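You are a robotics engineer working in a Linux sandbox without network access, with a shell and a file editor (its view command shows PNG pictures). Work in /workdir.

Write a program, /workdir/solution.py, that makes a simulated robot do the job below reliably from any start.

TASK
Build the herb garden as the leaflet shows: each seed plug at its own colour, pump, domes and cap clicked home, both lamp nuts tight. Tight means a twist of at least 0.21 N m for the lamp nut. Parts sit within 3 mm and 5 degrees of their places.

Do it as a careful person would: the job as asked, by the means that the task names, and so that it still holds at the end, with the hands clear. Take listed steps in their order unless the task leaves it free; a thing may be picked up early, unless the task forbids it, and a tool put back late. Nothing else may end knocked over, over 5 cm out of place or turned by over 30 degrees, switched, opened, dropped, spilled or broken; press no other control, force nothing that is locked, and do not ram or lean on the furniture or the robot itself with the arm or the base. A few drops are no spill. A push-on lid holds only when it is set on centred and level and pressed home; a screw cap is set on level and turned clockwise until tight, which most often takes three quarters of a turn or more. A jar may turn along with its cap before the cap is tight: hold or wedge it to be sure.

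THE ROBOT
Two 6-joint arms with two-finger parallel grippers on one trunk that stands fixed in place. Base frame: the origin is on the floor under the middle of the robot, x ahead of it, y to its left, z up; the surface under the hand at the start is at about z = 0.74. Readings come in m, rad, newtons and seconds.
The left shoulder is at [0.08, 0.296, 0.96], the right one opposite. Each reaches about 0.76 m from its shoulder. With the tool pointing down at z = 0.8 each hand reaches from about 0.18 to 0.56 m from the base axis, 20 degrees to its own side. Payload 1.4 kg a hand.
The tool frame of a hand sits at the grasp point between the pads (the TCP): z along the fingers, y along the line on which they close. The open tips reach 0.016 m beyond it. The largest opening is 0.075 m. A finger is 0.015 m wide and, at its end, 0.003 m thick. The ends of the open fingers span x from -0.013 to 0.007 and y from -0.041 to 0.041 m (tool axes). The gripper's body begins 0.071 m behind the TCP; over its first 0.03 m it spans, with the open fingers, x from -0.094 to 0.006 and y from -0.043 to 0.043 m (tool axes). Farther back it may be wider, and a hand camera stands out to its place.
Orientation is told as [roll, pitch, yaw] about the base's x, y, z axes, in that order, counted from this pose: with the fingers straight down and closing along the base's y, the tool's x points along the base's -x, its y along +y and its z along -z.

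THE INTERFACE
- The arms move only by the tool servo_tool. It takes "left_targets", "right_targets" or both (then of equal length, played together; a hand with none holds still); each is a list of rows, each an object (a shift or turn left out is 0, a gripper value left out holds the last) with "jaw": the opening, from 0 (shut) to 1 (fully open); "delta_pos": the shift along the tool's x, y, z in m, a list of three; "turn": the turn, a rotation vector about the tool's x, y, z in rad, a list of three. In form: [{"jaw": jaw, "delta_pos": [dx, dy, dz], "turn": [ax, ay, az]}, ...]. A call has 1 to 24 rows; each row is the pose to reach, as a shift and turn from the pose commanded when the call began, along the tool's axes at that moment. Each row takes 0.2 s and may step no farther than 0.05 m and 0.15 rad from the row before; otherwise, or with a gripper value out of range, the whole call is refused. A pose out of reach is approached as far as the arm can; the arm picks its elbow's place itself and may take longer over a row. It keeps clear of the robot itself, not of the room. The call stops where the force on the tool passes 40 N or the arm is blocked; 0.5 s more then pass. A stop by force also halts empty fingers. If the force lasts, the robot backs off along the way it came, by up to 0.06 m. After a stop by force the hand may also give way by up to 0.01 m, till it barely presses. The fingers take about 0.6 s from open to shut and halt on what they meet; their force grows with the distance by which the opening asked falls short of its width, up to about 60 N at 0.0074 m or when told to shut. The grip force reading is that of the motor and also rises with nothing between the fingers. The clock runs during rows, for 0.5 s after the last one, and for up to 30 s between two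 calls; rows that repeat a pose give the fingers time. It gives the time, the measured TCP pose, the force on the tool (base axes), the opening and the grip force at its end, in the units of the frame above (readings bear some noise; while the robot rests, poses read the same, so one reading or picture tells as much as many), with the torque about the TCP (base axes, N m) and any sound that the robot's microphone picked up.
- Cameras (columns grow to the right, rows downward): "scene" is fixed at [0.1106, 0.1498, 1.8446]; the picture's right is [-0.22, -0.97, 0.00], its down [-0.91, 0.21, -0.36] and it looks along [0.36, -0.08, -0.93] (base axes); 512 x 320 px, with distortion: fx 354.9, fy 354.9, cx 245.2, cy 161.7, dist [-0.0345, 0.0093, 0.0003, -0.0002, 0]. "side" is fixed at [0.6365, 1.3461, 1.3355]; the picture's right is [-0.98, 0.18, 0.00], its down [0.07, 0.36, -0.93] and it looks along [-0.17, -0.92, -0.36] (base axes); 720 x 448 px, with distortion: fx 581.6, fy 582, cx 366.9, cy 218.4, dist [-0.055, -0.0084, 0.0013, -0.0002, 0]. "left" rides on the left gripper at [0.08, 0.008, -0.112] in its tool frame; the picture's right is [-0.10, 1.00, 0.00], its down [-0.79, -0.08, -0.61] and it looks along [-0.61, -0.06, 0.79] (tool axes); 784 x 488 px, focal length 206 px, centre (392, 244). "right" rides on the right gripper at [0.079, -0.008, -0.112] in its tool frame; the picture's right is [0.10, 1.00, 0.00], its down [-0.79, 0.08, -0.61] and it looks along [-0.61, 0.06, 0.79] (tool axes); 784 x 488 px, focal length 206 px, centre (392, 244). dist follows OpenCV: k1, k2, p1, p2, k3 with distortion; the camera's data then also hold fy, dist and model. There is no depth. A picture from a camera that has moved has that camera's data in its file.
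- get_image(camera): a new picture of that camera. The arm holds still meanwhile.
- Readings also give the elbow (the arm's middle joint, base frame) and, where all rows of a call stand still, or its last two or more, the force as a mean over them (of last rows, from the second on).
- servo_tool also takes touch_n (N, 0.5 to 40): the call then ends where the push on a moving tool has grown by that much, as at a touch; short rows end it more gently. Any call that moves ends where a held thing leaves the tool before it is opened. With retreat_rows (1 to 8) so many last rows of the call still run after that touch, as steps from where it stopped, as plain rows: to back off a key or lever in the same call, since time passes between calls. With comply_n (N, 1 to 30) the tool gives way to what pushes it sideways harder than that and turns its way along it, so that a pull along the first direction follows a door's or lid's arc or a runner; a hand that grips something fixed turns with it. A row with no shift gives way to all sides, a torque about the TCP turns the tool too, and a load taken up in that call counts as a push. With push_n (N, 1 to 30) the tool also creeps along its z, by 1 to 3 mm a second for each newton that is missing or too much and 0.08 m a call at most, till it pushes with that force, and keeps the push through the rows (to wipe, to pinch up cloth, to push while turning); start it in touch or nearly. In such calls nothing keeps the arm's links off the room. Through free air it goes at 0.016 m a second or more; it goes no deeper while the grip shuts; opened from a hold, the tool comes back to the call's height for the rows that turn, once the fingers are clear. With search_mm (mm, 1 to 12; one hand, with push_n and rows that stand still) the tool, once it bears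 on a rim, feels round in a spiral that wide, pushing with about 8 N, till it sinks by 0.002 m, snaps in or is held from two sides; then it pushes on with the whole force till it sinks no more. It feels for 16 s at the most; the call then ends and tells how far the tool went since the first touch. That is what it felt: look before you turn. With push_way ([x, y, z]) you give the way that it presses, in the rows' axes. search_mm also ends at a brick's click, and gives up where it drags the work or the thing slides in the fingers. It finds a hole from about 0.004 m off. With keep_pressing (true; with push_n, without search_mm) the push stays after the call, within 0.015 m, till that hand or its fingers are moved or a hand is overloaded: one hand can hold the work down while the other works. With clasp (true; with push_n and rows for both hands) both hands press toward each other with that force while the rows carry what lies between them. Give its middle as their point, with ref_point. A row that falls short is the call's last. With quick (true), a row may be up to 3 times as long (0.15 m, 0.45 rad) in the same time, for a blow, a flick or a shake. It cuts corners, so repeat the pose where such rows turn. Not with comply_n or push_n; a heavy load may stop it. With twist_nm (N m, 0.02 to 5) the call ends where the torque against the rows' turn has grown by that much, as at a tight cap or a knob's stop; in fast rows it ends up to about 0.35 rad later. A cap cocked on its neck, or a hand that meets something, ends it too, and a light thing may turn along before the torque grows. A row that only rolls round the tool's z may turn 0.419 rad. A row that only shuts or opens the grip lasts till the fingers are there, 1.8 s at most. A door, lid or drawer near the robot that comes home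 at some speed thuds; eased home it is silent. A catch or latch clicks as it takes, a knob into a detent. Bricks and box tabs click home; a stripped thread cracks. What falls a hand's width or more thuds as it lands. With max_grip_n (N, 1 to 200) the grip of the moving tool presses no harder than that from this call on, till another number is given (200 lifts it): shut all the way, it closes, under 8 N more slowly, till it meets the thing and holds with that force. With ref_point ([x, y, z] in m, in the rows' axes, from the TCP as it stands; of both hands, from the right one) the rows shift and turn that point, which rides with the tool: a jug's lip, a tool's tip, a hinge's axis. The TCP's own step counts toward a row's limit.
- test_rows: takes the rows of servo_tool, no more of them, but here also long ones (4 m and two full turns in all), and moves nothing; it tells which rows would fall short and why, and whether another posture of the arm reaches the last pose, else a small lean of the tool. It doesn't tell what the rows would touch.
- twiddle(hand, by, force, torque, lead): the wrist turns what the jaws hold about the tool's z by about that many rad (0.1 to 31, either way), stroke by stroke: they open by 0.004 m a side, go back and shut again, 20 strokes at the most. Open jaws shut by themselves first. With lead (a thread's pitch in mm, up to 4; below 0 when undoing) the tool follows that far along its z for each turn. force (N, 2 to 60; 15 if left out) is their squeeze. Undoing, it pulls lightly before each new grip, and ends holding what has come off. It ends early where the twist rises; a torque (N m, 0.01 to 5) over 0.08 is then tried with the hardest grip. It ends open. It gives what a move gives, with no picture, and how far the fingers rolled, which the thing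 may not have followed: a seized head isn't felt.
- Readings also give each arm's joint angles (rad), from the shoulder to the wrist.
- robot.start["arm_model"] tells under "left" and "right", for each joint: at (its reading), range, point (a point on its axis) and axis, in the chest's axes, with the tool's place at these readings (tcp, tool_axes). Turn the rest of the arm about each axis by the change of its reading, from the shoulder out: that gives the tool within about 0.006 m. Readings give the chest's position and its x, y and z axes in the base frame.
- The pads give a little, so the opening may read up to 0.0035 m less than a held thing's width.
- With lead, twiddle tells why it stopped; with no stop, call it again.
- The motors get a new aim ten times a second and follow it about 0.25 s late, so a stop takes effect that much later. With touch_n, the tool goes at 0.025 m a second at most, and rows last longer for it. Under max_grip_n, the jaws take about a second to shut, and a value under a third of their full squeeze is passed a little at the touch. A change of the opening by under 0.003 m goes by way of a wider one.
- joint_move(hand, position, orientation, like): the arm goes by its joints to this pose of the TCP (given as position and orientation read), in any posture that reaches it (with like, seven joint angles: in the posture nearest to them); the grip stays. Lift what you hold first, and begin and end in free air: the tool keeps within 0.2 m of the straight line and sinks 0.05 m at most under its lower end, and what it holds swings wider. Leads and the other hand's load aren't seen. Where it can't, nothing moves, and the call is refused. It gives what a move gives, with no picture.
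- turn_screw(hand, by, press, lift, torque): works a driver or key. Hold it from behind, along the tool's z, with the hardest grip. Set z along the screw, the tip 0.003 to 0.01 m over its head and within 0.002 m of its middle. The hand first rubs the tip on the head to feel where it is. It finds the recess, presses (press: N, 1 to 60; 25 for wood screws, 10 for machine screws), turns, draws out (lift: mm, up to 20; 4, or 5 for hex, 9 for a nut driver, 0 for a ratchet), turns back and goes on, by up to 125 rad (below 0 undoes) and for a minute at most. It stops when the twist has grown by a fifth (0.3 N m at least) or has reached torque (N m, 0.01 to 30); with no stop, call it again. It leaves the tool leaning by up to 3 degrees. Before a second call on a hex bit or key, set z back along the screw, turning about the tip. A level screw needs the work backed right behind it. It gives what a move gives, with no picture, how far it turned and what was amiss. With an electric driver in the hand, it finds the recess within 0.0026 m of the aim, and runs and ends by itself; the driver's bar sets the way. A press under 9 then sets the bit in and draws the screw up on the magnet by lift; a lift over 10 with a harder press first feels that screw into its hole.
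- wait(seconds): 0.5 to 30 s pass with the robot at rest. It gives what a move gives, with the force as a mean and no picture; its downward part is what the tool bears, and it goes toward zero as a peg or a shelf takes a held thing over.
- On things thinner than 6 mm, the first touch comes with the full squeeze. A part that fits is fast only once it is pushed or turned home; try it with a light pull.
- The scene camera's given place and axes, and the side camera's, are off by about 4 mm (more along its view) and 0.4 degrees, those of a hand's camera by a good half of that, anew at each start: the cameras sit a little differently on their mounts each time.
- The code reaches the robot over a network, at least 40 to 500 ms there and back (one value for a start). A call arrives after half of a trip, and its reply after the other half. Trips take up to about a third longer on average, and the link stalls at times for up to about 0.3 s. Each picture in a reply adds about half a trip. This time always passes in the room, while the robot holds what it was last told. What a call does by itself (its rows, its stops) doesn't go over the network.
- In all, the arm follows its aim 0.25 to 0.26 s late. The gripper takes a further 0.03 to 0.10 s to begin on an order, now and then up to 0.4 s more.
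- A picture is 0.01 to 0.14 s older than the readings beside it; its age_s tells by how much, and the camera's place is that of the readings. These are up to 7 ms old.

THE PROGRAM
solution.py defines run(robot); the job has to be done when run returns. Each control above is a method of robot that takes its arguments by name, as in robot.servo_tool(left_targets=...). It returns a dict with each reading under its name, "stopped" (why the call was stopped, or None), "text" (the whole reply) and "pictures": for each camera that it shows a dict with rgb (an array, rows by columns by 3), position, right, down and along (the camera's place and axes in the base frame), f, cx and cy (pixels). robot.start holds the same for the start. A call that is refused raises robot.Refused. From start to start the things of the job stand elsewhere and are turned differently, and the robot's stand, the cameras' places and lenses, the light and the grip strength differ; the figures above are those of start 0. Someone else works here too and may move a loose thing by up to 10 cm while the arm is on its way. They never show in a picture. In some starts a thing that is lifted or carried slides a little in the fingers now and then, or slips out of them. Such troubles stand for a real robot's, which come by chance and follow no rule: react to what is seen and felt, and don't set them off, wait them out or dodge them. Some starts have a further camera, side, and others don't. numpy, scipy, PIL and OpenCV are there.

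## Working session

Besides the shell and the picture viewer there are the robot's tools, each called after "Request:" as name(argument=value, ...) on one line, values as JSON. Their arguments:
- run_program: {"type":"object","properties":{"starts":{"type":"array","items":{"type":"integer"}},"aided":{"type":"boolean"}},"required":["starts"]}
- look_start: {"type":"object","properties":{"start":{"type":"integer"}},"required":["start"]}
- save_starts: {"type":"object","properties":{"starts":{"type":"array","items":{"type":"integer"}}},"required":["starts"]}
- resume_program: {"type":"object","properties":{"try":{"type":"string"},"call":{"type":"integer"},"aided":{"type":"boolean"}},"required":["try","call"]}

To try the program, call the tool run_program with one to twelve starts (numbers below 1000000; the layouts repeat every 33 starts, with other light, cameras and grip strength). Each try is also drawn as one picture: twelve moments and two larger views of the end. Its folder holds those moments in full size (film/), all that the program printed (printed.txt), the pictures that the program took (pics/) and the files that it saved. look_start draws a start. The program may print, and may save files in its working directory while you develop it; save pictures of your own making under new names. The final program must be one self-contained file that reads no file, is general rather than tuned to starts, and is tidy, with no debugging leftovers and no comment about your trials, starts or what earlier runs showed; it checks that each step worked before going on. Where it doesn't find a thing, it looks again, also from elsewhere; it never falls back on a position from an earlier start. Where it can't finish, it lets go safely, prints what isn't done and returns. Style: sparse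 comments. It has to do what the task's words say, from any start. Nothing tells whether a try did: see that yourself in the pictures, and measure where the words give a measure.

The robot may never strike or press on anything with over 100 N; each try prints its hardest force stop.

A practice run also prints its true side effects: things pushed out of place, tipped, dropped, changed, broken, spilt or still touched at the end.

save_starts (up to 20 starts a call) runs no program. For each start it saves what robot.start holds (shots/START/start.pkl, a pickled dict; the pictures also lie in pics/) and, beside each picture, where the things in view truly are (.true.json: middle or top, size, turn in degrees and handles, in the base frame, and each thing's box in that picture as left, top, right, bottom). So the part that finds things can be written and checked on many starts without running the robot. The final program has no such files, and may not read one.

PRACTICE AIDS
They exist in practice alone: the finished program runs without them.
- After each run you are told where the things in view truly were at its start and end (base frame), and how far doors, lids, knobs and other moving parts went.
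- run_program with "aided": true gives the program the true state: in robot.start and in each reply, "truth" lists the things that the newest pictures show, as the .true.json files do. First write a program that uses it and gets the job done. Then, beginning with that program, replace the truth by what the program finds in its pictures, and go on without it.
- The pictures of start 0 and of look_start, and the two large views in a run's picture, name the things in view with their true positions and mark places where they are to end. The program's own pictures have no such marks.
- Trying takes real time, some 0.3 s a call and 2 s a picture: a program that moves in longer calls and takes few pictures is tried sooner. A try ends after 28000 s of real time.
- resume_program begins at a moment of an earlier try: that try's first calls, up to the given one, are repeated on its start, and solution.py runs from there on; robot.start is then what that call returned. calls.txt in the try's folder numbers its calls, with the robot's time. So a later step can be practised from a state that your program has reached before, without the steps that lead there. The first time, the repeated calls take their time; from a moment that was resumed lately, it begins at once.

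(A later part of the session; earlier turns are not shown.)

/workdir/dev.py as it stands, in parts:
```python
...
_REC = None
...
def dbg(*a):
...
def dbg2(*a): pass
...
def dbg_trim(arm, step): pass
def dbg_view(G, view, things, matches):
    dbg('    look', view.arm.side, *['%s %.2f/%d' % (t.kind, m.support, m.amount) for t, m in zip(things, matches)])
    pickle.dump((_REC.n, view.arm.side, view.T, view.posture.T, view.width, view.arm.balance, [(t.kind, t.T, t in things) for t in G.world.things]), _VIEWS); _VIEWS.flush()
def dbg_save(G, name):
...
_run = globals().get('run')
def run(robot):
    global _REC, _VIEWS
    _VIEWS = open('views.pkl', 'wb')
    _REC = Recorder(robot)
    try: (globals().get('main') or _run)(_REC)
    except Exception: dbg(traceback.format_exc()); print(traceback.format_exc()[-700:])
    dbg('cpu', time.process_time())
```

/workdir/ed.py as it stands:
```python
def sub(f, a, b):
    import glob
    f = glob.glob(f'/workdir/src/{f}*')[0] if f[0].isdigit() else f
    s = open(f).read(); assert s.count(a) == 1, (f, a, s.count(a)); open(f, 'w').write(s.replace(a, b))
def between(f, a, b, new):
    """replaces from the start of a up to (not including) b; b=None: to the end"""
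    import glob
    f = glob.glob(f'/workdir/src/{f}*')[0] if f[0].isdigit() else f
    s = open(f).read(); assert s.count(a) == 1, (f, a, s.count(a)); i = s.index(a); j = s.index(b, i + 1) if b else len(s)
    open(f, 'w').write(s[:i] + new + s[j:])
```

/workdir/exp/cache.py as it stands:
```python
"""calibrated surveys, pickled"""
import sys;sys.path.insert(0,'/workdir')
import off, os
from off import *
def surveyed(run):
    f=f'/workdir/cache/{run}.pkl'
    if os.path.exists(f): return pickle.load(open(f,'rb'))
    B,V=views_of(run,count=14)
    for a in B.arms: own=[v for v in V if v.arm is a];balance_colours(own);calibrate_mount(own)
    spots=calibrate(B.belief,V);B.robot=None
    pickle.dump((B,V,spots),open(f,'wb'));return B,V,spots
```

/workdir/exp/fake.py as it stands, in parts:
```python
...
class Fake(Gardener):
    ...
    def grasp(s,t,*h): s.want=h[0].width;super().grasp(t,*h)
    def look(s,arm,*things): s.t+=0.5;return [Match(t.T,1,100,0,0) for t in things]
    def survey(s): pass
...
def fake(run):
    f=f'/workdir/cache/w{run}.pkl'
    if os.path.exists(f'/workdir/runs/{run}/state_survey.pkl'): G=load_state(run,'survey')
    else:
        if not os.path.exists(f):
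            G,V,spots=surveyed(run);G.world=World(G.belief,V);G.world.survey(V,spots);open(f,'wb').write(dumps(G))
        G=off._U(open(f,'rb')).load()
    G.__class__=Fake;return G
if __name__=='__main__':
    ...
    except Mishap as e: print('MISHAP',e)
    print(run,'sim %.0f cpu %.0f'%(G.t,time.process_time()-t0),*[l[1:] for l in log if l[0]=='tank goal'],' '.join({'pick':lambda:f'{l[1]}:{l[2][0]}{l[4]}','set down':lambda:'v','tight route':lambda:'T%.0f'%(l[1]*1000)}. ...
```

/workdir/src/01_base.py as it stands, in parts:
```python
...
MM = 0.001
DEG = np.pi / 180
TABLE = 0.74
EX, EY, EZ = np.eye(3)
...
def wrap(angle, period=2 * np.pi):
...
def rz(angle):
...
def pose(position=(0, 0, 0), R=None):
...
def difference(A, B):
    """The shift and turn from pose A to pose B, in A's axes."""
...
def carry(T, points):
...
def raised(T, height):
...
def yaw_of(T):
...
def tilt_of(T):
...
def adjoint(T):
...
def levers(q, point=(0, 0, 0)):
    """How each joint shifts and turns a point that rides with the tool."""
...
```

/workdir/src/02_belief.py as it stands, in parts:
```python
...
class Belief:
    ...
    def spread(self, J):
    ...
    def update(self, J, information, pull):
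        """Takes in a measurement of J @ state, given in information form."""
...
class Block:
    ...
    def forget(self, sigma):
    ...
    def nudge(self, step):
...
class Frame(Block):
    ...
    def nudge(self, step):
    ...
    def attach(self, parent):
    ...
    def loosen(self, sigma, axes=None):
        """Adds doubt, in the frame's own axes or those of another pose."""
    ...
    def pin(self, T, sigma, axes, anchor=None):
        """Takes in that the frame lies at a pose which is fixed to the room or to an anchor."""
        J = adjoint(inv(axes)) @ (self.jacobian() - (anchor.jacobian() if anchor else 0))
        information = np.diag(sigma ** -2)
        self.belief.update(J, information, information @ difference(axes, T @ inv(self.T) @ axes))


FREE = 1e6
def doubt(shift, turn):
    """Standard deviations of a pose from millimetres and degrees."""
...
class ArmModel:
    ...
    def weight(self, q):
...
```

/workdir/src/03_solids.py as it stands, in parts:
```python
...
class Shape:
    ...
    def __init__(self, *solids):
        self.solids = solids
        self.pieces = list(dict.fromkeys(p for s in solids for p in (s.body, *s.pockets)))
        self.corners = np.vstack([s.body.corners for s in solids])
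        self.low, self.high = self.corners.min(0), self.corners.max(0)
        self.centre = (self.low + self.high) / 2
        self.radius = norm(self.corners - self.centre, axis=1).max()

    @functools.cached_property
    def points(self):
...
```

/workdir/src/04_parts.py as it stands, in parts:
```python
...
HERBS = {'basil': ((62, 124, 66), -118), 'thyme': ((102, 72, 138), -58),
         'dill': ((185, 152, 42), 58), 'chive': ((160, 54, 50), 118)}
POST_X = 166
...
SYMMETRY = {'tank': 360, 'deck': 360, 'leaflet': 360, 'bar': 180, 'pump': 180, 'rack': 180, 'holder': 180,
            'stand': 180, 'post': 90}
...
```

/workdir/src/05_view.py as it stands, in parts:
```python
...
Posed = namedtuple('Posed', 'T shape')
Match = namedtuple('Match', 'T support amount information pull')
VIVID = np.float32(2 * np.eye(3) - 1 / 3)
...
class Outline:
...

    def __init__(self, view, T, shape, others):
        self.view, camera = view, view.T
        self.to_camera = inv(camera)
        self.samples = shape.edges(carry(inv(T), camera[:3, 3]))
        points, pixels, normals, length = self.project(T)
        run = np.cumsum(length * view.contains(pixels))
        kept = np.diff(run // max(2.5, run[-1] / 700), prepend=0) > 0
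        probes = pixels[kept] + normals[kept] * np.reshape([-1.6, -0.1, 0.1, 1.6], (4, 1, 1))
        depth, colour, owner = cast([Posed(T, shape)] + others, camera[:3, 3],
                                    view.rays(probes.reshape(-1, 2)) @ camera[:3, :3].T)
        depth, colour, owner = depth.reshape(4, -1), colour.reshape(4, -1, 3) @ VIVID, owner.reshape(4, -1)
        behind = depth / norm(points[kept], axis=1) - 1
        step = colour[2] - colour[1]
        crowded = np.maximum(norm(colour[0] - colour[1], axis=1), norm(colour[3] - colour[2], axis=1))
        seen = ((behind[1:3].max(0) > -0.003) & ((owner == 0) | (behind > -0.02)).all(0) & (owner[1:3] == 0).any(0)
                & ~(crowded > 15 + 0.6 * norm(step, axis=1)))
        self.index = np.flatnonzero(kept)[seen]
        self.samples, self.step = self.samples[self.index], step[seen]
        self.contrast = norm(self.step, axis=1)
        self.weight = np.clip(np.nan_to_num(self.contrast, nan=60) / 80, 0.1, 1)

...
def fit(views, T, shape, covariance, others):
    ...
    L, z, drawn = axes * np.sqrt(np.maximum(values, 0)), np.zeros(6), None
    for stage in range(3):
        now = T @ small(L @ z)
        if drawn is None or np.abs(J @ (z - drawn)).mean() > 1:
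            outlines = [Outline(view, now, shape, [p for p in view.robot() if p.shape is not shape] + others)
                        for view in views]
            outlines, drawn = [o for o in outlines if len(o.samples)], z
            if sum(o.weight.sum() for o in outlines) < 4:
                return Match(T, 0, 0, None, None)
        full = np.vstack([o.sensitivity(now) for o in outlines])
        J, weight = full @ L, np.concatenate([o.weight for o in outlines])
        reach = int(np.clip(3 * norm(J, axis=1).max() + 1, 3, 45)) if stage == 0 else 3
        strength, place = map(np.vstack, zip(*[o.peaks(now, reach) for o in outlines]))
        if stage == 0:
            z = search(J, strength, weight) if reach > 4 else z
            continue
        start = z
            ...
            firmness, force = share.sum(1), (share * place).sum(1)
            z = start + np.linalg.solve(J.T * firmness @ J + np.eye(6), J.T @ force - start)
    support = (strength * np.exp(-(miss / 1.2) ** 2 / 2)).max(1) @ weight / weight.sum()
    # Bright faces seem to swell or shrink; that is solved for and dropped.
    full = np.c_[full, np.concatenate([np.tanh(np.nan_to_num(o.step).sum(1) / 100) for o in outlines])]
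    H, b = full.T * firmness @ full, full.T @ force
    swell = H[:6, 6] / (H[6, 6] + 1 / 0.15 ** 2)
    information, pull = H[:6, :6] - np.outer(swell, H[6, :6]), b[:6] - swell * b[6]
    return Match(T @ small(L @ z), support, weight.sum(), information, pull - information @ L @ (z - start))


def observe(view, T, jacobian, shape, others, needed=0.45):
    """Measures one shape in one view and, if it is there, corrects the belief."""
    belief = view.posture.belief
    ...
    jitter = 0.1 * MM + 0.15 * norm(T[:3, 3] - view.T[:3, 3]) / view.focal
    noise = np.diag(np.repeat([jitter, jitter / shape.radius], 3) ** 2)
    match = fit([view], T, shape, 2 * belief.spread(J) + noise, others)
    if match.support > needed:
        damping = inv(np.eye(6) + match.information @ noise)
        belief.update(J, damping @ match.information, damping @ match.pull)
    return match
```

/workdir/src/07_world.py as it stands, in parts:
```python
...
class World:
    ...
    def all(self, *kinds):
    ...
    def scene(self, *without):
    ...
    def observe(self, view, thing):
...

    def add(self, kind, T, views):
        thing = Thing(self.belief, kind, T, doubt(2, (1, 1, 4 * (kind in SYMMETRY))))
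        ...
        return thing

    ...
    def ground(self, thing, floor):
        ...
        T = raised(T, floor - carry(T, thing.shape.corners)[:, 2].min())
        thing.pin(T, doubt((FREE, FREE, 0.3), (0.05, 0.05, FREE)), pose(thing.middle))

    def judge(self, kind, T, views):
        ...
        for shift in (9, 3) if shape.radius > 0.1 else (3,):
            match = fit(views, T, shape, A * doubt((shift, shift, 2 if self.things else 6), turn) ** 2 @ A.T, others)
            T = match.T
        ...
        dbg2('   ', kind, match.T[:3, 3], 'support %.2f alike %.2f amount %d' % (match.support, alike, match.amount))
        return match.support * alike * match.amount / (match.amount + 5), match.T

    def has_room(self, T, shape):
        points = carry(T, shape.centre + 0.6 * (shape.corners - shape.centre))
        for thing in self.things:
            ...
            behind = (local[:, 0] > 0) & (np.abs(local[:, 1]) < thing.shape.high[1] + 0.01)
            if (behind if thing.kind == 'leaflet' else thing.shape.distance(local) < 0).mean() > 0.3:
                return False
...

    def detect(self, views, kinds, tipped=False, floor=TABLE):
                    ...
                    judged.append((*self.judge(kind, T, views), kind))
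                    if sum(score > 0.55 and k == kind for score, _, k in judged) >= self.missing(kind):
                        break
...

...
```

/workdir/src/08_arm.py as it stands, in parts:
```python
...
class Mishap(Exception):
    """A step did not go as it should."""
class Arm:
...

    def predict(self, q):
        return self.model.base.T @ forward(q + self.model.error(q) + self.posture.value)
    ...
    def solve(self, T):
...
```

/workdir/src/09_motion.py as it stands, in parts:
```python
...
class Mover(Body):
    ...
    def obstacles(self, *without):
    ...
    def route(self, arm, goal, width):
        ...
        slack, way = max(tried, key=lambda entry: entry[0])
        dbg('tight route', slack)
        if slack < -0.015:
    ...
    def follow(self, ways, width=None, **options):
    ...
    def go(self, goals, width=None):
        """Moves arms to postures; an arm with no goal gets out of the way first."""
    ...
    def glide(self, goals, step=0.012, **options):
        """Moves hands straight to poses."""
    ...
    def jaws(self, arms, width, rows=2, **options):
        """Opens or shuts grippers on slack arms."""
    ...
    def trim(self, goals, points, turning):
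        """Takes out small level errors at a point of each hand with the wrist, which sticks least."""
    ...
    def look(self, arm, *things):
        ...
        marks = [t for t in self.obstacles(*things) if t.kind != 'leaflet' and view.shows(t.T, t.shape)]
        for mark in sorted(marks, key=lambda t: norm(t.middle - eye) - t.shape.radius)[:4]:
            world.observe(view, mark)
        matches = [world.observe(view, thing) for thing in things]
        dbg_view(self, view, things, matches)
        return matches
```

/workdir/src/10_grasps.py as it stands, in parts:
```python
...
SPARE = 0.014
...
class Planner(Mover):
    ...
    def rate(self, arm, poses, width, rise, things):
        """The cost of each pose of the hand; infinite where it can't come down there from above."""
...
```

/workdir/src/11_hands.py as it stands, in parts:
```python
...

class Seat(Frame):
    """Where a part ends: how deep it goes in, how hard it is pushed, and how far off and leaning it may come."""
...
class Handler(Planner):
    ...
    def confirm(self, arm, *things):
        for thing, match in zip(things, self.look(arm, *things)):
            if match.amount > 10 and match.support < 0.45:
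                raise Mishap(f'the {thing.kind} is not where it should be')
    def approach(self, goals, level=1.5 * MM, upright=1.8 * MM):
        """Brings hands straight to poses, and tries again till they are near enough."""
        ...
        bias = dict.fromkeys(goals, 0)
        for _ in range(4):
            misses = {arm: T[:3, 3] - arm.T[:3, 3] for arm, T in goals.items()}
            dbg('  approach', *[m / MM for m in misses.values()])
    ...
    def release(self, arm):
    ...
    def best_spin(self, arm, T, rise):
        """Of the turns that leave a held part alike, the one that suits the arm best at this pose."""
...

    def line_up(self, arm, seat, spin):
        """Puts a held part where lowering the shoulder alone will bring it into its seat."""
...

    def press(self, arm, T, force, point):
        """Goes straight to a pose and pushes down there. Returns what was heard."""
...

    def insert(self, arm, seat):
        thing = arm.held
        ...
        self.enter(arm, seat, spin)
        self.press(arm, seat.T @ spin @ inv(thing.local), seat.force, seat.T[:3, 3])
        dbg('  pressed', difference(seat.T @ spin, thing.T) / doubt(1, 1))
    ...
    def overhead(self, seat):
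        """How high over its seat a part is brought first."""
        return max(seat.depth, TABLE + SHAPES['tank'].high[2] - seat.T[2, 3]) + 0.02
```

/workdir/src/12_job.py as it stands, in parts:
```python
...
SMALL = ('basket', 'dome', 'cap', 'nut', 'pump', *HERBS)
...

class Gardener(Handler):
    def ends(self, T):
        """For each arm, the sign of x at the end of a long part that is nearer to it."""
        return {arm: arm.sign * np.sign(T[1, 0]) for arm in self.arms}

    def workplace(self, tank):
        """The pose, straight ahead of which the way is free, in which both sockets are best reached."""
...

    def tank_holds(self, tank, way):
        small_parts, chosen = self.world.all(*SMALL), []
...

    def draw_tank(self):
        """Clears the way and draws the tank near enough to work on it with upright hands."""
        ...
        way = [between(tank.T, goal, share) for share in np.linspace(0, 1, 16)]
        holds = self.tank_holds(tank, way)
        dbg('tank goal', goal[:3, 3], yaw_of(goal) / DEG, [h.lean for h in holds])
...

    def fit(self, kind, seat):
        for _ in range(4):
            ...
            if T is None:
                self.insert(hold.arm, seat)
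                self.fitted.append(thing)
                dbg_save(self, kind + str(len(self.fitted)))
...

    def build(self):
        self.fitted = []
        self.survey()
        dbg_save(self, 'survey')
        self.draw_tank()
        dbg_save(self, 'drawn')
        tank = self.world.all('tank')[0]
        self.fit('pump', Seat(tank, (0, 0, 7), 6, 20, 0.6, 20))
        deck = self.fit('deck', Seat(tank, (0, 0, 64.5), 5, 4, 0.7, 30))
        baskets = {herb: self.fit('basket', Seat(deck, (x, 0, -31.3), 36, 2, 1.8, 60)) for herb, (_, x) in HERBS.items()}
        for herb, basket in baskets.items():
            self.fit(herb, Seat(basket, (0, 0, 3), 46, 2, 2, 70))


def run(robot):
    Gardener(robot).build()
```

View /workdir/v/a.png

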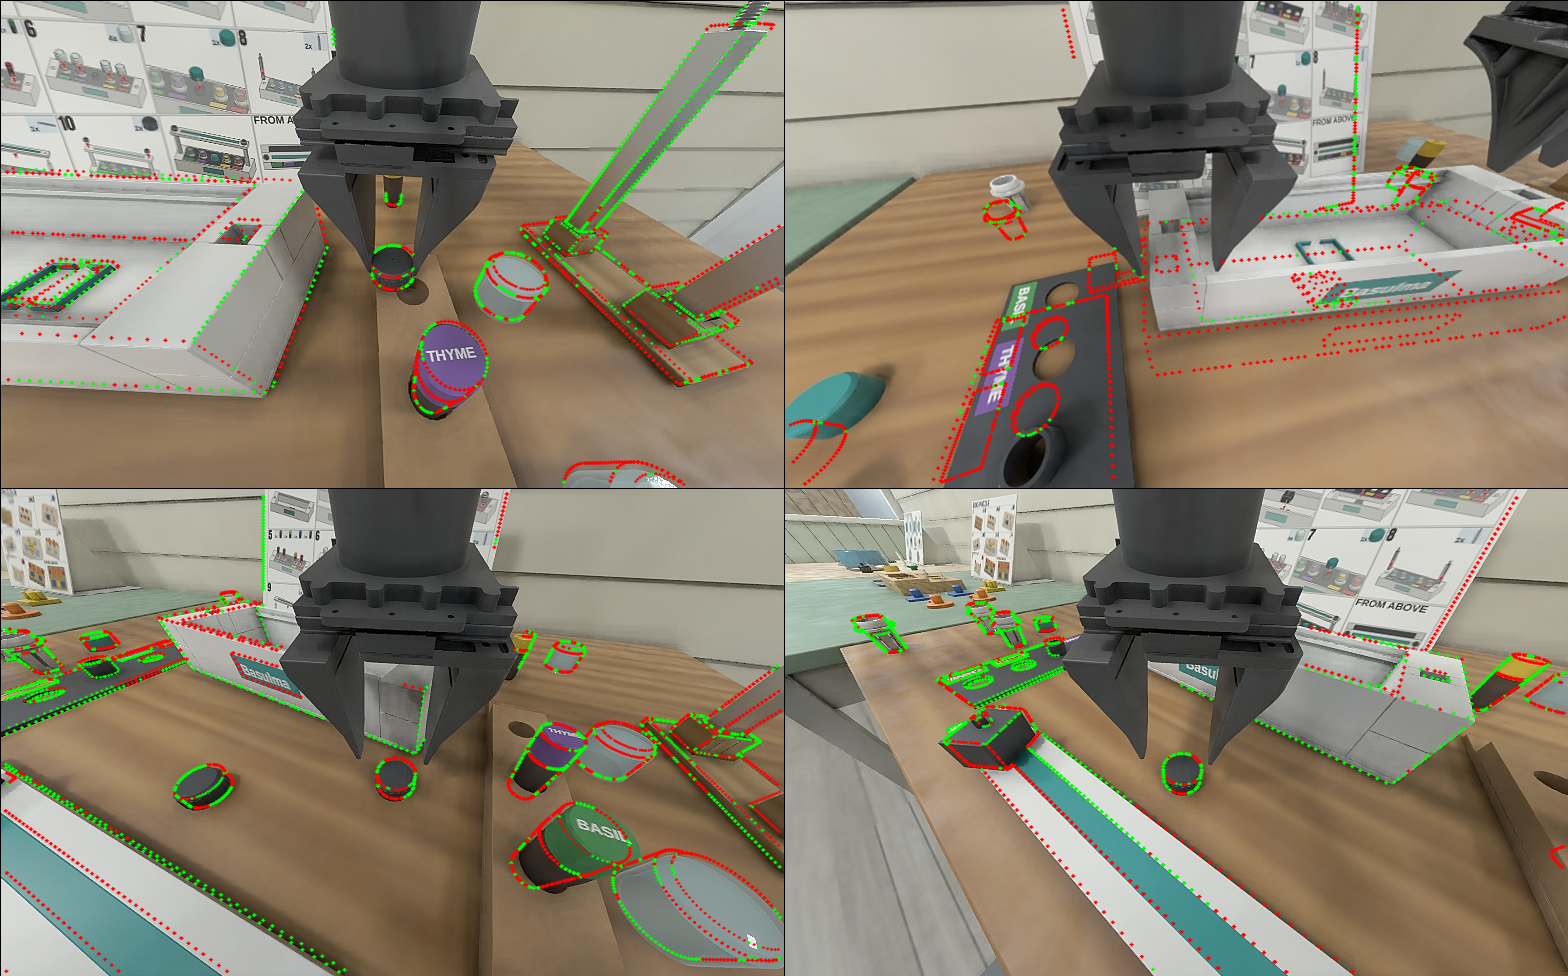

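```bash
cd /workdir && python - <<'EOF'
from ed import *
sub('07',"points = carry(T, shape.centre + 0.6 * (shape.corners - shape.centre))","points = carry(T, shape.centre + 0.7 * (shape.points - shape.centre))")
sub('07',"< 0).mean() > 0.3:","< 0).mean() > 0.15:")
sub('02','''        information = np.diag(sigma ** -2)
        self.belief.update(J, information, information @ difference(axes, T @ inv(self.T) @ axes))
''','''        information, miss = np.diag(sigma ** -2), difference(axes, T @ inv(self.T) @ axes)
        likely = miss @ np.linalg.solve(self.belief.spread(J) + np.diag(sigma ** 2), miss) < 30
        if likely:
            self.belief.update(J, information, information @ miss)
        dbg2('pin', likely, miss / doubt(1, 1))
        return likely
''')
sub('02',"fixed to the room or to an anchor.","fixed to the room or to an anchor, unless that is absurd.")
sub('05',"'T support amount information pull')","'T support amount surprise information pull', defaults=[0] * 5)")
sub('05',"Match(T, 0, 0, None, None)","Match(T)")
sub('05',"support, weight.sum(), information,","support, weight.sum(), z @ z, information,")
sub('05',"others, needed=0.45):","others):")
sub('05',"""    if match.support > needed:
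""","""    if match.surprise > 25:
        return match._replace(support=0)
    if match.support > SEEN:
""")
sub('05',"VIVID =","SEEN = 0.45\nVIVID =")
sub('09',"""        for mark in sorted(marks, key=lambda t: norm(t.middle - eye) - t.shape.radius)[:4]:
            world.observe(view, mark)
        matches = [world.observe(view, thing) for thing in things]
        dbg_view(self, view, things, matches)
        return matches
""","""        marks = sorted(marks, key=lambda t: norm(t.middle - eye) - t.shape.radius)[:4]
        matches = [world.observe(view, mark) for mark in marks] + [world.track(view, thing) for thing in things]
        dbg_view(self, view, things, matches, marks)
        return matches[len(marks):]
""")
sub('07',"    def add(self",'''    def track(self, view, thing):
        """Measures a thing in a view, and seeks it close by if it is not quite where it was."""
        match = self.observe(view, thing)
        if match.support < 0.55 and match.amount > 10:
            others, shape = self.scene(thing), thing.shape
            A = adjoint(inv(thing.T) @ pose(thing.middle))
            sigmas = [doubt((s, s, 0.5), (0.3, 0.3, min(20, 0.06 * s / shape.radius))) for s in (3, 8)]
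            sigmas += [doubt(s, min(12, 0.1 * s / shape.radius)) for s in (2, 4)]
            found = max((fit([view], thing.T, shape, A * sigma ** 2 @ A.T, others) for sigma in sigmas),
                        key=lambda found: found.support - 5 * abs((found.T - thing.T)[2, 3]))
            dbg('    sought', thing.kind, '%.2f %.2f' % (match.support, found.support), difference(thing.T, found.T) / doubt(1, 1))
            if found.support > max(0.55, match.support + 0.15):
                step = difference(thing.T, found.T)
                thing.nudge(step)
                thing.loosen(np.repeat(norm(step.reshape(2, 3), axis=1), 3))
                match = self.observe(view, thing)
        return match

    def add(self''')
sub('11',"match.support < 0.45","match.support < SEEN")
between('dev.py',"def dbg_view","    pickle.dump((_REC.n","""def dbg_view(G, view, things, matches, marks):
    dbg('    look', view.arm.side[0], *['%s %.2f/%d/%d' % (t.kind.upper() if t in things else t.kind[:4], m.support, m.amount, m.surprise) for t, m in zip(marks + list(things), matches)])
""")
sub('dev.py',"print(traceback.format_exc()[-700:])","print(traceback.format_exc()[-150:])")
sub('exp/fake.py',"Match(t.T,1,100,0,0)","Match(t.T,1,100)")
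EOF
python exp/det.py -v 015_start4 012_start10 013_start{0,1,3,8,21} 2>&1 | cut -c1-100 | grep -E '^ *rack|scale|Error|pin False'
```

```text
rack [ 0.42  -0.345] 0.61522734
    rack [ 0.4209 -0.343   0.7393] support 0.70 alike 0.71 amount 452
rack [ 0.48  -0.345] 0.47543764
    rack [ 0.4811 -0.3427  0.7391] support 0.61 alike 0.75 amount 440
rack [ 0.36  -0.345] 0.46457508
    rack [ 0.361  -0.3447  0.7392] support 0.52 alike 0.65 amount 503
rack [ 0.66  -0.245] 0.35186082
    rack [ 0.6534 -0.2464  0.7409] support 0.42 alike 0.78 amount 471
rack [0.65  0.005] 0.34656954
    rack [0.6432 0.0119 0.73  ] support 0.66 alike 0.82 amount 239
pin False [0.     0.     9.9752 0.8797 1.0693 0.    ]
pin False [ 0.     -0.      0.6599 -0.4398 -0.5161 -0.    ]
pin False [ 0.      0.     -5.2722  0.1591  0.0093  0.    ]
pin False [ 0.      0.     -5.6321 -0.311  -0.0583 -0.    ]
pin False [ 0.      0.     -5.2359 -0.0867  0.038   0.    ]
  scale 0.9946 rms [0.3 0.4 0.5] [('basket', [-1.3, -1.5, 0.4], 0)]
pin False [ 0.     -0.      5.1936 -0.1682  2.6752  0.    ]
pin False [ 0.     -0.      2.9366 -0.3263  0.4953  0.    ]
rack [ 0.515 -0.235] 0.52770126
    rack [ 0.5137 -0.2333  0.7358] support 0.73 alike 0.69 amount 461
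rack [ 0.455 -0.235] 0.42637786
    rack [ 0.4527 -0.2352  0.7354] support 0.56 alike 0.67 amount 503
rack [ 0.575 -0.235] 0.41169852
    rack [ 0.5737 -0.232   0.7362] support 0.59 alike 0.71 amount 408
rack [ 0.48  -0.145] 0.3275745
    rack [ 0.4946 -0.1498  0.7387] support 0.37 alike 0.58 amount 563
rack [0.355 0.05 ] 0.32362452
rack [ 0.355 -0.015] 0.31183386
rack [0.355 0.025] 0.30223247
rack [ 0.605 -0.17 ] 0.29874882
    rack [ 0.6051 -0.1686  0.7376] support 0.33 alike 0.58 amount 380
  scale 0.9982 rms [0.5 0.4 0.6] []
pin False [ 0.     -0.      7.0164  0.0816  2.1414  0.    ]
pin False [ 0.      0.      2.3393 -0.5657  0.4528  0.    ]
rack [ 0.47 -0.17] 0.6222015
    rack [ 0.4689 -0.169   0.7352] support 0.77 alike 0.76 amount 511
  scale 0.9974 rms [0.3 0.2 0.4] []
pin False [ 0.      0.      2.0811 -0.3643  0.2891 -0.    ]
rack [ 0.46 -0.27] 0.6377199
    rack [ 0.4583 -0.2688  0.7391] support 0.74 alike 0.78 amount 528
pin False [ 0.      0.      2.6603 -0.8851 -0.222  -0.    ]
  scale 0.9977 rms [0.3 0.5 0.6] [('post', [0.7, -1.1, -2.2], 1), ('post', [0.6, -0.7, -2.3], 1)]
pin False [-0.     -0.      3.3383  0.4324 -1.1221  0.    ]
rack [ 0.455 -0.23 ] 0.5937177
    rack [ 0.4556 -0.2315  0.7371] support 0.75 alike 0.79 amount 538
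pin False [ 0.     -0.      3.0707  0.2814 -0.8442  0.    ]
pin False [ 0.      0.      3.7947 -0.022  -0.821   0.    ]
pin False [ 0.     -0.      5.6031 -0.2504  1.0245  0.    ]
pin False [ 0.      0.      6.0888 -0.0768  0.2986 -0.    ]
  scale 1.0002 rms [0.4 0.4 0.5] [('basket', [-0.4, -0.7, -4.3], 0), ('basket', [0.9, 1.0, -5.5], 0)
rack [ 0.405 -0.225] 0.59768456
    rack [ 0.4026 -0.2249  0.7384] support 0.74 alike 0.78 amount 466
  scale 0.9995 rms [0.2 0.2 0.5] []
pin False [ 0.     -0.      3.5969  0.0888  1.7513 -0.    ]
rack [ 0.45 -0.28] 0.6574728
    rack [ 0.4511 -0.2788  0.7389] support 0.76 alike 0.77 amount 475
  scale 0.9975 rms [0.3 0.3 0.5] []
```

```bash
cd /workdir && python - <<'EOF'
from ed import *
sub('03',"self.centre, axis=1).max()\n","self.centre, axis=1).max()\n        self.levers = norm((self.high - self.centre) * (1 - np.eye(3)), axis=1)\n")
sub('05',"np.repeat([jitter, jitter / shape.radius], 3) ** 2","(jitter / np.r_[1, 1, 1, shape.levers]) ** 2")
sub('07',"        thing.pin(T, doubt((FREE, FREE, 0.3)","        thing.loosen(np.r_[0, 0, 0.5, 1 / thing.shape.levers[:2], 0] * MM)\n        return thing.pin(T, doubt((FREE, FREE, 0.2)")
sub('07',"return match.support * alike * match.amount / (match.amount + 5), match.T","return match.support * alike * match.amount / (match.amount + 3 + 2500 * shape.radius ** 2), match.T")
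sub('07',"2 if self.things else 6","1 if self.things else 6")
sub('07',"score > 0.55 and k","score > 0.52 and k")
EOF
rm cache/w*; python exp/det.py -v 015_start4 012_start10 013_start{0,1,3,8,21} 2>&1 | cut -c1-230 | grep -E 'missing|scale|Error|pin False'
```

```text
015_start4 2425 t 0.0 7.5 missing ['stand'] bar.76 deck.66 tank.72 rack.44 stan.62 dome.89 dome.84 dome.83 nut.66 cap.66 nut.65 dome.64 bask.63 pump.62 dill.61 thym.60 chiv.59 bask.51 basi.49 bask.49 bask.48
  scale 0.9948 rms [0.4 0.5 0.5] [('dill', [1.4, -1.7, -0.6], 0)]
012_start10 3395 t 0.0 7.0 missing ['stand'] bar.67 deck.61 tank.73 rack.45 stan.62 dome.86 dome.86 dome.84 dome.82 nut.64 pump.64 nut.64 basi.63 chiv.61 thym.61 bask.58 bask.58 dill.58 bask.56 bask.54 cap.53
  scale 0.9969 rms [0.5 0.4 0.5] []
013_start0 2041 t 0.0 8.3 missing ['stand'] bar.77 deck.69 tank.72 rack.51 stan.67 dome.86 dome.85 dome.83 dome.83 pump.71 cap.71 thym.69 nut.69 bask.65 basi.64 nut.60 bask.60 chiv.60 bask.55 bask.49 dill.54
  scale 0.9971 rms [0.3 0.3 0.4] []
013_start1 2148 t 0.0 7.8 missing ['stand'] bar.83 deck.65 tank.69 rack.50 stan.64 dome.82 dome.79 dome.76 cap.67 pump.63 nut.63 nut.62 bask.61 basi.60 dill.58 bask.57 bask.56 dome.52 bask.50 chiv.49 thym.59
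  scale 0.9983 rms [0.4 0.3 0.4] []
013_start3 2149 t 0.0 8.2 missing ['stand'] bar.74 deck.65 tank.66 rack.55 stan.62 dome.88 dome.87 dome.85 dome.85 pump.67 thym.63 bask.62 bask.60 basi.60 cap.58 bask.58 chiv.56 bask.54 nut.53 nut.51 dill.51
  scale 1.0000 rms [0.2 0.3 0.4] []
013_start8 3160 t 0.0 7.6 missing ['stand'] bar.70 deck.65 tank.69 rack.50 stan.57 dome.88 dome.86 dome.84 dome.65 pump.64 dill.63 cap.63 nut.63 thym.60 bask.58 bask.58 basi.57 bask.51 nut.50 bask.42 chiv.58
  scale 0.9993 rms [0.2 0.2 0.4] []
013_start21 3236 t 0.0 7.1 missing ['stand'] bar.79 deck.65 tank.71 rack.50 stan.60 dome.90 dome.89 dome.88 dome.73 pump.70 thym.67 nut.66 nut.66 cap.65 bask.59 bask.57 bask.56 bask.53 chiv.51 basi.37 dill.56
  scale 0.9974 rms [0.4 0.3 0.5] []
```

```bash
cd /workdir && python - <<'EOF'
from ed import *
between('11',"    def line_up(","    def press(",'''    def line_up(self, sight, play):
        """Puts held points where lowering the shoulders alone will bring them to their marks."""
        for attempt in range(8):
            aims, goals, worst = sight(), {}, 0
            for arm, (point, mark, turn) in aims.items():
                sinking = arm.levers(point)[:3, 1]
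                miss = mark - point - sinking * (mark - point)[2] / sinking[2]
                goals[arm] = pose(point + miss, rz(turn)) @ pose(-point) @ arm.T
                worst = max(worst, norm(miss) + abs(turn) * arm.held.shape.high[0])
                dbg('  line up', miss[:2] / MM, 'turn %.2f tilt %.1f height %.1f' % (turn / DEG, tilt_of(arm.held.T) / DEG, (point - mark)[2] / MM))
            if worst < play * (1 + 0.12 * attempt) or attempt == 7:
                return aims
            self.trim(goals, {arm: aim.point for arm, aim in aims.items()}, any(aim.turn for aim in aims.values()))

    def dip(self, aims, depth):
        """Lowers the shoulders till the held points should be this far under their marks. Tells how far they are."""
        ways, points = {}, {arm: carry(inv(arm.T), aim.point) for arm, aim in aims.items()}
        for arm, (point, mark, _) in aims.items():
            step = np.eye(6)[1] * (mark[2] - depth - point[2]) / arm.levers(point)[2, 1]
            ways[arm] = list(np.linspace(arm.q, arm.q + step, 5)[1:])
        self.follow(ways)
        return {arm: aim.mark[2] - carry(arm.T, points[arm])[2] for arm, aim in aims.items()}

    def enter(self, sight, play):
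        """Lowers a held part into the mouth of its seat; lifts it and tries anew when it lands on the rim."""
        for _ in range(6):
            sunk = self.dip(self.line_up(sight, play), 6 * MM)
            dbg('  sunk', np.array(list(sunk.values())) / MM)
            if min(sunk.values()) > 2.5 * MM:
                return
            self.approach({arm: raised(arm.T, depth + 5 * MM) for arm, depth in sunk.items()}, 5 * MM, 3 * MM)
        raise Mishap('a part does not go into its place')

''')
between('11',"    def insert(","        self.press(arm",'''    def present(self, arm, seat):
        """Brings a held part just over its seat. Returns its turn there and a way to sight it."""
        def sight():
            self.confirm(arm, seat.parent, thing)
            turn = wrap(yaw_of(seat.T @ spin) - yaw_of(thing.T)) * (thing.kind in SYMMETRY)
            return {arm: Aim(thing.T[:3, 3], carry(seat.T, EZ * seat.depth), turn)}

        thing = arm.held
        spin = self.best_spin(arm, raised(seat.T, 3 * MM), self.overhead(seat))
        self.go({arm: arm.solve(raised(seat.T @ spin, self.overhead(seat)) @ inv(thing.local))})
        thing.loosen(doubt((1, 0.1, 1), (0.2, 1.5, 0.2)), arm.T)
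        sight()
        self.approach({arm: raised(seat.T @ spin, seat.depth + 5 * MM) @ inv(thing.local)}, 5 * MM, 3 * MM)
        return spin, sight

    def insert(self, arm, seat):
        thing = arm.held
        spin, sight = self.present(arm, seat)
        self.enter(sight, seat.play)
''')
sub('11',"class Seat(Frame):","Aim = namedtuple('Aim', 'point mark turn')\n\n\nclass Seat(Frame):")
sub('08',"    def predict(self",'''    def levers(self, point):
        return levers(self.posture.angles, carry(inv(self.T), point))

    def predict(self''')
between('12',"    def tank_holds","    def draw_tank",'''    def end_holds(self, thing, way, places, without):
        """A hold for each arm, at its end of a long part, that serves all along a way."""
        chosen, things = [], self.obstacles(thing, *without)
        for arm, end in self.ends(thing.T).items():
            holds = [hold for x, y in places
                     for hold in self.holds(thing, thing.T, arms=[arm], at=(end * x, y, 0), without=without)]
            costs = [self.rate(arm, [T @ hold.G for T in way], hold.width + SPARE, 0, things).max()
                     + 0.2 * self.rate(arm, [thing.T @ hold.G], hold.width + SPARE, 0, [thing])[0] for hold in holds]
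            if min(costs, default=np.inf) == np.inf:
                raise Mishap(f'the {thing.kind} is out of reach')
            chosen.append(holds[np.argmin(costs)])
        dbg('end holds', [hold.lean for hold in chosen])
        return chosen

''')
sub('12',"holds = self.tank_holds(tank, way)","holds = self.end_holds(tank, way + [raised(goal, 0.04)], [(0.1655, y) for y in (-0.02, 0, 0.02)],\n                               self.world.all(*SMALL))")
sub('12',"    def fit(self",'''    def mount_bar(self, posts):
        """Lays the bar over both studs, with a hand at each of its holes."""
        def seat():
            a, b = (carry(post.T, EZ * 0.1497) for post in posts)
            return pose((a + b) / 2, rz(yaw + wrap(np.arctan2(b[1] - a[1], b[0] - a[0]) - yaw, np.pi)))

        def poses(T):
            return {arm: T @ inv(local) for arm, local in locals_.items()}

        def sight():
            aims = {}
            for arm, end in self.ends(bar.T).items():
                post = max(posts, key=lambda post: arm.sign * post.T[1, 3])
                bar.parent, bar.local = arm, locals_[arm]
                bar.forget(0)
                bar.loosen(doubt((1.5, 0.4, 1.5), (1, 1.5, 1)), arm.T)
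                self.confirm(arm, post, bar)
                locals_[arm] = bar.local
                aims[arm] = Aim(carry(bar.T, EX * end * POST_X * MM), carry(post.T, EZ * post.shape.high[2]), 0)
            along = bar.T[:3, 0]
            excess = np.array([(mark - point) @ along for point, mark, _ in aims.values()])
            dbg('  excess', excess / MM)
            return {arm: aim._replace(mark=aim.mark - along * extra)
                    for (arm, aim), extra in zip(aims.items(), excess - excess.mean())}

        bar = self.world.all('bar')[0]
        yaw = yaw_of(bar.T)
        above = raised(seat(), 0.04)
        before = raised(between(bar.T, above, 0.3), 0.7 * (above - bar.T)[2, 3])
        way = [between(A, B, share) for A, B in ((bar.T, before), (before, above)) for share in np.linspace(0.1, 1, 10)]
        holds = self.end_holds(bar, way, [(x, 0) for x in (0.155, 0.17)], [])
        self.grasp(bar, *holds)
        locals_ = {hold.arm: inv(hold.G) for hold in holds}
        self.left.held = self.right.held = bar
        for part in (way[:10], way[10:]):
            self.follow({arm: [arm.solve(poses(T)[arm]) for T in part] for arm in self.arms})
            sight()
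        self.approach(poses(raised(seat(), 0.03)), 5 * MM, 3 * MM)
        self.enter(sight, 0.9 * MM)
        self.glide(poses(raised(seat(), -MM)), 0.004)
        sight()
        self.left.held = self.right.held = None
        bar.attach(posts[0].parent)
        bar.loosen(doubt(1, (1, 0.3, 0.3)))
        self.jaws(self.arms, holds[0].width + SPARE)
        self.glide({arm: raised(arm.T, 0.035) for arm in self.arms})
        for arm in self.arms:
            self.confirm(arm, bar)
        dbg('bar', difference(seat(), bar.T) / doubt(1, 1))

    def screw(self, arm, seat):
        def orbit(T, angle):
            axis = pose(seat.T[:3, 3])
            return axis @ pose(R=rz(angle)) @ inv(axis) @ T

        def arc(T, step):
            poses = [orbit(T, step * k) for k in range(1, 40)]
            free = self.rate(arm, poses, 0.0304 + SPARE, 0, self.obstacles(nut, *self.world.all('bar', 'post'))) < 8
            return [arm.solve(T) for T in poses[:np.argmin(np.r_[free, False])]]

        nut = arm.held
        spin, sight = self.present(arm, seat)
        aims = self.line_up(sight, seat.play)
        dbg_save(self, 'overstud')
        dbg('sunk', self.dip(aims, 3 * MM)[arm] / MM)
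        self.follow({arm: arc(arm.T, 0.1)})
        for stroke in range(6):
            way = arc(raised(arm.T, -MM), -0.1)
            for k in range(0, len(way), 8):
                self.follow({arm: way[k:k + 8]})
                dbg('  turned', k, (arm.aim - arm.q) * 1000, (nut.T - seat.T)[:3, 3] / MM)
            T = arm.T
            self.jaws([arm], 0.0304 + SPARE)
            self.follow({arm: arc(T, 0.13)})
            self.jaws([arm], 0, max_grip_n=15)
            nut.loosen(doubt(1, 1))
            self.look(arm, seat.parent, nut)
            dbg('stroke', stroke, len(way), (nut.T - seat.T)[:3, 3] / MM)
        self.release(arm)

    def fit(self''')
sub('12',"self.insert(hold.arm, seat)","(self.screw if kind == 'nut' else self.insert)(hold.arm, seat)")
between('12',"    def build(self","def run(",'''    def build(self):
        if not self.world:
            self.survey()
            dbg_save(self, 'survey')
        tank = self.world.all('tank')[0]
        if not self.drawn:
            self.draw_tank()
            self.drawn = True
            dbg_save(self, 'drawn')
        self.fit('pump', Seat(tank, (0, 0, 7), 6, 20, 0.6, 20))
        deck = self.fit('deck', Seat(tank, (0, 0, 64.5), 5, 4, 0.7, 30))
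        baskets = [self.fit('basket', Seat(deck, (x, 0, -31.3), 36, 2, 1.8, 60)) for _, x in HERBS.values()]
        for herb, basket in zip(HERBS, baskets):
            self.fit(herb, Seat(basket, (0, 0, 3), 46, 2, 2, 70))
        for basket in baskets:
            self.fit('dome', Seat(basket, (0, 0, 37.8), 11.2, 20, 0.8, 20))
        self.fit('cap', Seat(deck, (0, 0, 8), 14.8, 20, 0.8, 20))
        posts = [self.fit('post', Seat(tank, (x, 0, 40), 29.4, 10, 0.5, 30)) for x in (-POST_X, POST_X)]
        if not self.world.all('bar')[0].parent:
            self.mount_bar(posts)
            dbg_save(self, 'bar')
        for post in posts:
            self.fit('nut', Seat(post, (0, 0, 165.4), 9, 5, 0.7, 40))


''')
sub('12',"class Gardener(Handler):\n","""class Gardener(Handler):
    def __init__(self, robot):
        super().__init__(robot)
        self.world, self.drawn, self.fitted = None, False, {}

""")
sub('12',"""        for _ in range(4):
            loose = [thing for thing in self.world.all(kind) if thing not in self.fitted]""","""        key = (kind, seat.parent, seat.local[0, 3])
        if key in self.fitted:
            return self.fitted[key]
        for _ in range(4):
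            loose = [thing for thing in self.world.all(kind) if thing not in self.fitted.values()]""")
sub('12',"self.fitted.append(thing)","self.fitted[key] = thing")
between('11',"        return max(seat.depth, TABLE",None,'''        tops = [carry(t.T, t.shape.corners)[:, 2].max() for t in self.world.all('tank', *HERBS)
                if norm((t.T - seat.T)[:2, 3]) < 0.01 and not isinstance(t.parent, Arm)]
        return max([seat.depth] + [top - seat.T[2, 3] for top in tops]) + 0.018
''')
sub('exp/fake.py',"G.__class__=Fake;","G.__class__=Fake;G.drawn=False;G.fitted={};")
sub('exp/fake.py',"'set down':lambda:'v',","'set down':lambda:'v','end holds':lambda:str(l[1]),")
sub('exp/fake.py',"in('pick',","in('end holds','pick',")
sub('exp/fake.py',"*[l[1:] for l in log if l[0]=='tank goal']","*[l[1][:2] for l in log if l[0]=='tank goal']")
sub('09',"dbg('tight route', slack)","dbg('tight route', slack, [round(t[0] * 1000) for t in tried], (gaps * 1000).round())")
EOF
python exp/fake.py 012_start4 012_start10 013_start{0,1,3,8,21} 2>&1 | tail -30; python exp/fake.py -v 012_start4 013_start8 | grep -B1 -A2 tight
```

```text
MISHAP a pose is out of reach
012_start4 sim 893 cpu 10 [ 0.41 -0.06] [10, 10] pump:l10 v cap:l10 v nut:l10 v nut:r10 v pump:l10 deck:l10 T-6 basket:l10 basket:l10 basket:l20 basket:l50 basil:r20 thyme:r10 dill:r30 chive:r10 dome:r20 dome:r10 T-0 dome:r10 dome:r50 v dome:r10 T-0 T-2 cap:l10 post:r20 v post:l10 post:r30 [10, 10] nut:r30
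MISHAP a pose is out of reach
012_start10 sim 977 cpu 11 [ 0.48 -0.  ] [10, 10] basil:r10 v pump:l20 v cap:r10 v nut:r10 v nut:r10 v pump:l20 deck:l20 basket:l10 basket:l10 basket:l30 basket:l50 basil:l10 thyme:r30 dill:r40 chive:r10 dome:r10 v dome:l10 dome:r20 T-8 dome:r10 dome:r30 v dome:r10 cap:r20 post:r10 v post:l20 post:r20 [30, 30] nut:r10 v nut:l20
MISHAP the bar is out of reach
013_start0 sim 887 cpu 10 [0.44 0.06] [10, 20] basil:r10 v pump:l10 v cap:r10 v nut:r10 v nut:r10 v pump:l10 deck:l10 basket:l10 basket:l10 basket:l30 basket:l50 basil:r40 thyme:r30 dill:r130 v dill:r70 chive:r10 dome:r10 v dome:l10 dome:r10 v dome:l10 dome:r10 dome:r30 v dome:r10 T-2 cap:l10 post:r20 v post:l10 post:r40 v post:r10
MISHAP a pose is out of reach
013_start1 sim 1019 cpu 9 [ 0.42 -0.  ] [10, 20] basil:r10 v thyme:r260 v pump:l10 v cap:l10 v nut:r10 v nut:r10 v pump:l10 deck:l10 basket:l30 basket:l20 basket:l10 basket:l40 basil:r10 thyme:l70 dill:r20 chive:r30 dome:r10 dome:r10 dome:r20 dome:r30 v dome:l10 cap:l10 post:r20 post:r40 v post:l10 [10, 20] nut:r10
MISHAP a pose is out of reach
013_start3 sim 960 cpu 11 [ 0.42 -0.  ] [20, 10] thyme:r10 v T-1 basil:r10 v pump:l10 v cap:l10 v nut:r10 v nut:r10 v pump:l10 deck:l10 T-0 basket:l10 basket:l10 basket:l20 basket:l50 basil:l10 thyme:r20 dill:r120 v T-4 dill:r70 T-4 T-4 chive:r10 dome:r20 dome:r20 dome:r10 dome:r40 v T-1 dome:r10 T-1 cap:l10 post:r10 v post:l10 post:r20 [20, 10] nut:r40
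MISHAP there is no free way for the arm
013_start8 sim 429 cpu 6 [ 0.41 -0.  ] [10, 10] basil:r10 v pump:l10 v cap:l10 v nut:l10 v pump:l10 deck:l10 basket:l10 basket:l10 basket:l10 basket:l20 basil:l10 thyme:r20 dill:r10 chive:r260 v chive:r-45 T-29
MISHAP a pose is out of reach
013_start21 sim 992 cpu 10 [ 0.44 -0.  ] [10, 10] pump:l10 v cap:l10 v nut:r10 v nut:l10 v pump:l10 deck:l10 T-7 basket:l10 basket:l10 basket:l20 basket:l30 basil:r30 thyme:r30 dill:r80 v dill:r70 chive:r10 dome:r10 v dome:l10 dome:r20 T-2 dome:r10 dome:r20 cap:l10 post:r10 v post:l10 post:r20 [20, 20] nut:r10 v nut:l10
  in hand [ 0.0108 -0.     -0.0012  0.      0.0025  0.    ]
tight route -0.006287982224663008 [-40, -40, -25, -23, -39, -7, -20, -7, -37, -6, -7, -20, -6, -32, -7, -6, -7, -19, -7, -6, -7, -7, -6, -7, -7] [14. 15. 16. 18. 21. 30. 30. 30. 30. 30. 30. 30. 30. 30. 30. 30. 30. 30. 30. 30. 30. 30. 30. 30. 30. 30. 30. 30. 30. 30. 30. 30. 30. 30. 30. 30. 30. 30. 30. 30. 30. 30.
 30. 30. 30. 30. 30. 30. 30. 30. 30. 30. 30. 30. 30. 30. 30. 30. 30. 30. 18.]
  approach [ 0.0007 -0.0007  0.0011]
--
  in hand [ 0.0096 -0.     -0.0074  0.      0.0022 -0.    ]
tight route -6.144933216874898e-05 [-27, -14, -12, -2, -4, -6, -1, -1, -2, -1, -1, -1, -1, 0, -1, -1, -1, -1, -1, -1, -1, -1, -1, -1, -1] [21. 22. 25. 30. 30. 30. 30. 30. 30. 30. 30. 30. 30. 30. 30. 30. 30. 30. 30. 30. 30. 30. 30. 30. 30. 30. 30. 30. 30. 30. 30. 30. 30. 30. 30. 30. 30. 30. 30. 30. 30. 30.
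 30. 30. 30. 30. 30. 30. 30. 30. 18.]
  approach [ 0.008   0.0071 -0.0171]
--
pick dome right lean 10 cost 0.1 [ 0.375 -0.515  0.74 ]
tight route -0.00023714448761411218 [-14, -11, -5, -5, -4, 0, -2, -3, -2, -1, -2, -2, -2, -2, -2, -2, -1, -2, -2, -2, -2, -2, -2, -2, -2] [16. 30. 30. 30. 30. 30. 30. 30. 30. 30. 30. 30. 30. 30. 30. 30. 30. 30. 30. 30. 30. 30. 30. 30. 30. 30. 30. 30. 30. 30. 30. 30. 30. 23. 19. 15. 14.]
  approach [ 0.0091 -0.0064 -0.0067]
gripped dome [0.0]
  in hand [ 0.0094 -0.     -0.0084 -0.      0.0022  0.    ]
tight route -0.0024079265609180563 [-29, -28, -20, -19, -27, -7, -18, -2, -27, -2, -2, -16, -2, -23, -2, -2, -2, -14, -2, -2, -2, -2, -2, -2, -2] [14. 15. 19. 23. 30. 30. 30. 30. 30. 30. 30. 30. 30. 30. 30. 30. 30. 30. 30. 30. 30. 30. 30. 30. 30. 30. 30. 30. 30. 30. 30. 30. 30. 30. 30. 30. 30. 30. 30. 30. 30. 30.
 30. 30. 30. 30. 30. 30. 30. 30. 30. 30. 30. 30. 30. 29. 18.]
  approach [ 0.009   0.0035 -0.0106]
--
  in hand [ 0.0088  0.     -0.0042  0.      0.0011  0.    ]
tight route -0.028958126088875342 [-59, -57, -55, -50, -57, -38, -43, -34, -48, -33, -32, -34, -32, -38, -33, -31, -30, -32, -29, -30, -32, -30, -31, -32, -31] [30. 30. 30. 30. 30. 30. 30. 30. 30. 30. 30. 21.  6. -5. -6.  2. 15. 23. 28. 30. 30. 30. 30. 30. 30. 30. 30. 30. 30. 30. 30. 30. 30. 30. 30. 30. 30. 30. 30. 30. 30. 30.
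 30. 30. 30. 30. 30. 30. 18.]
MISHAP there is no free way for the arm
```

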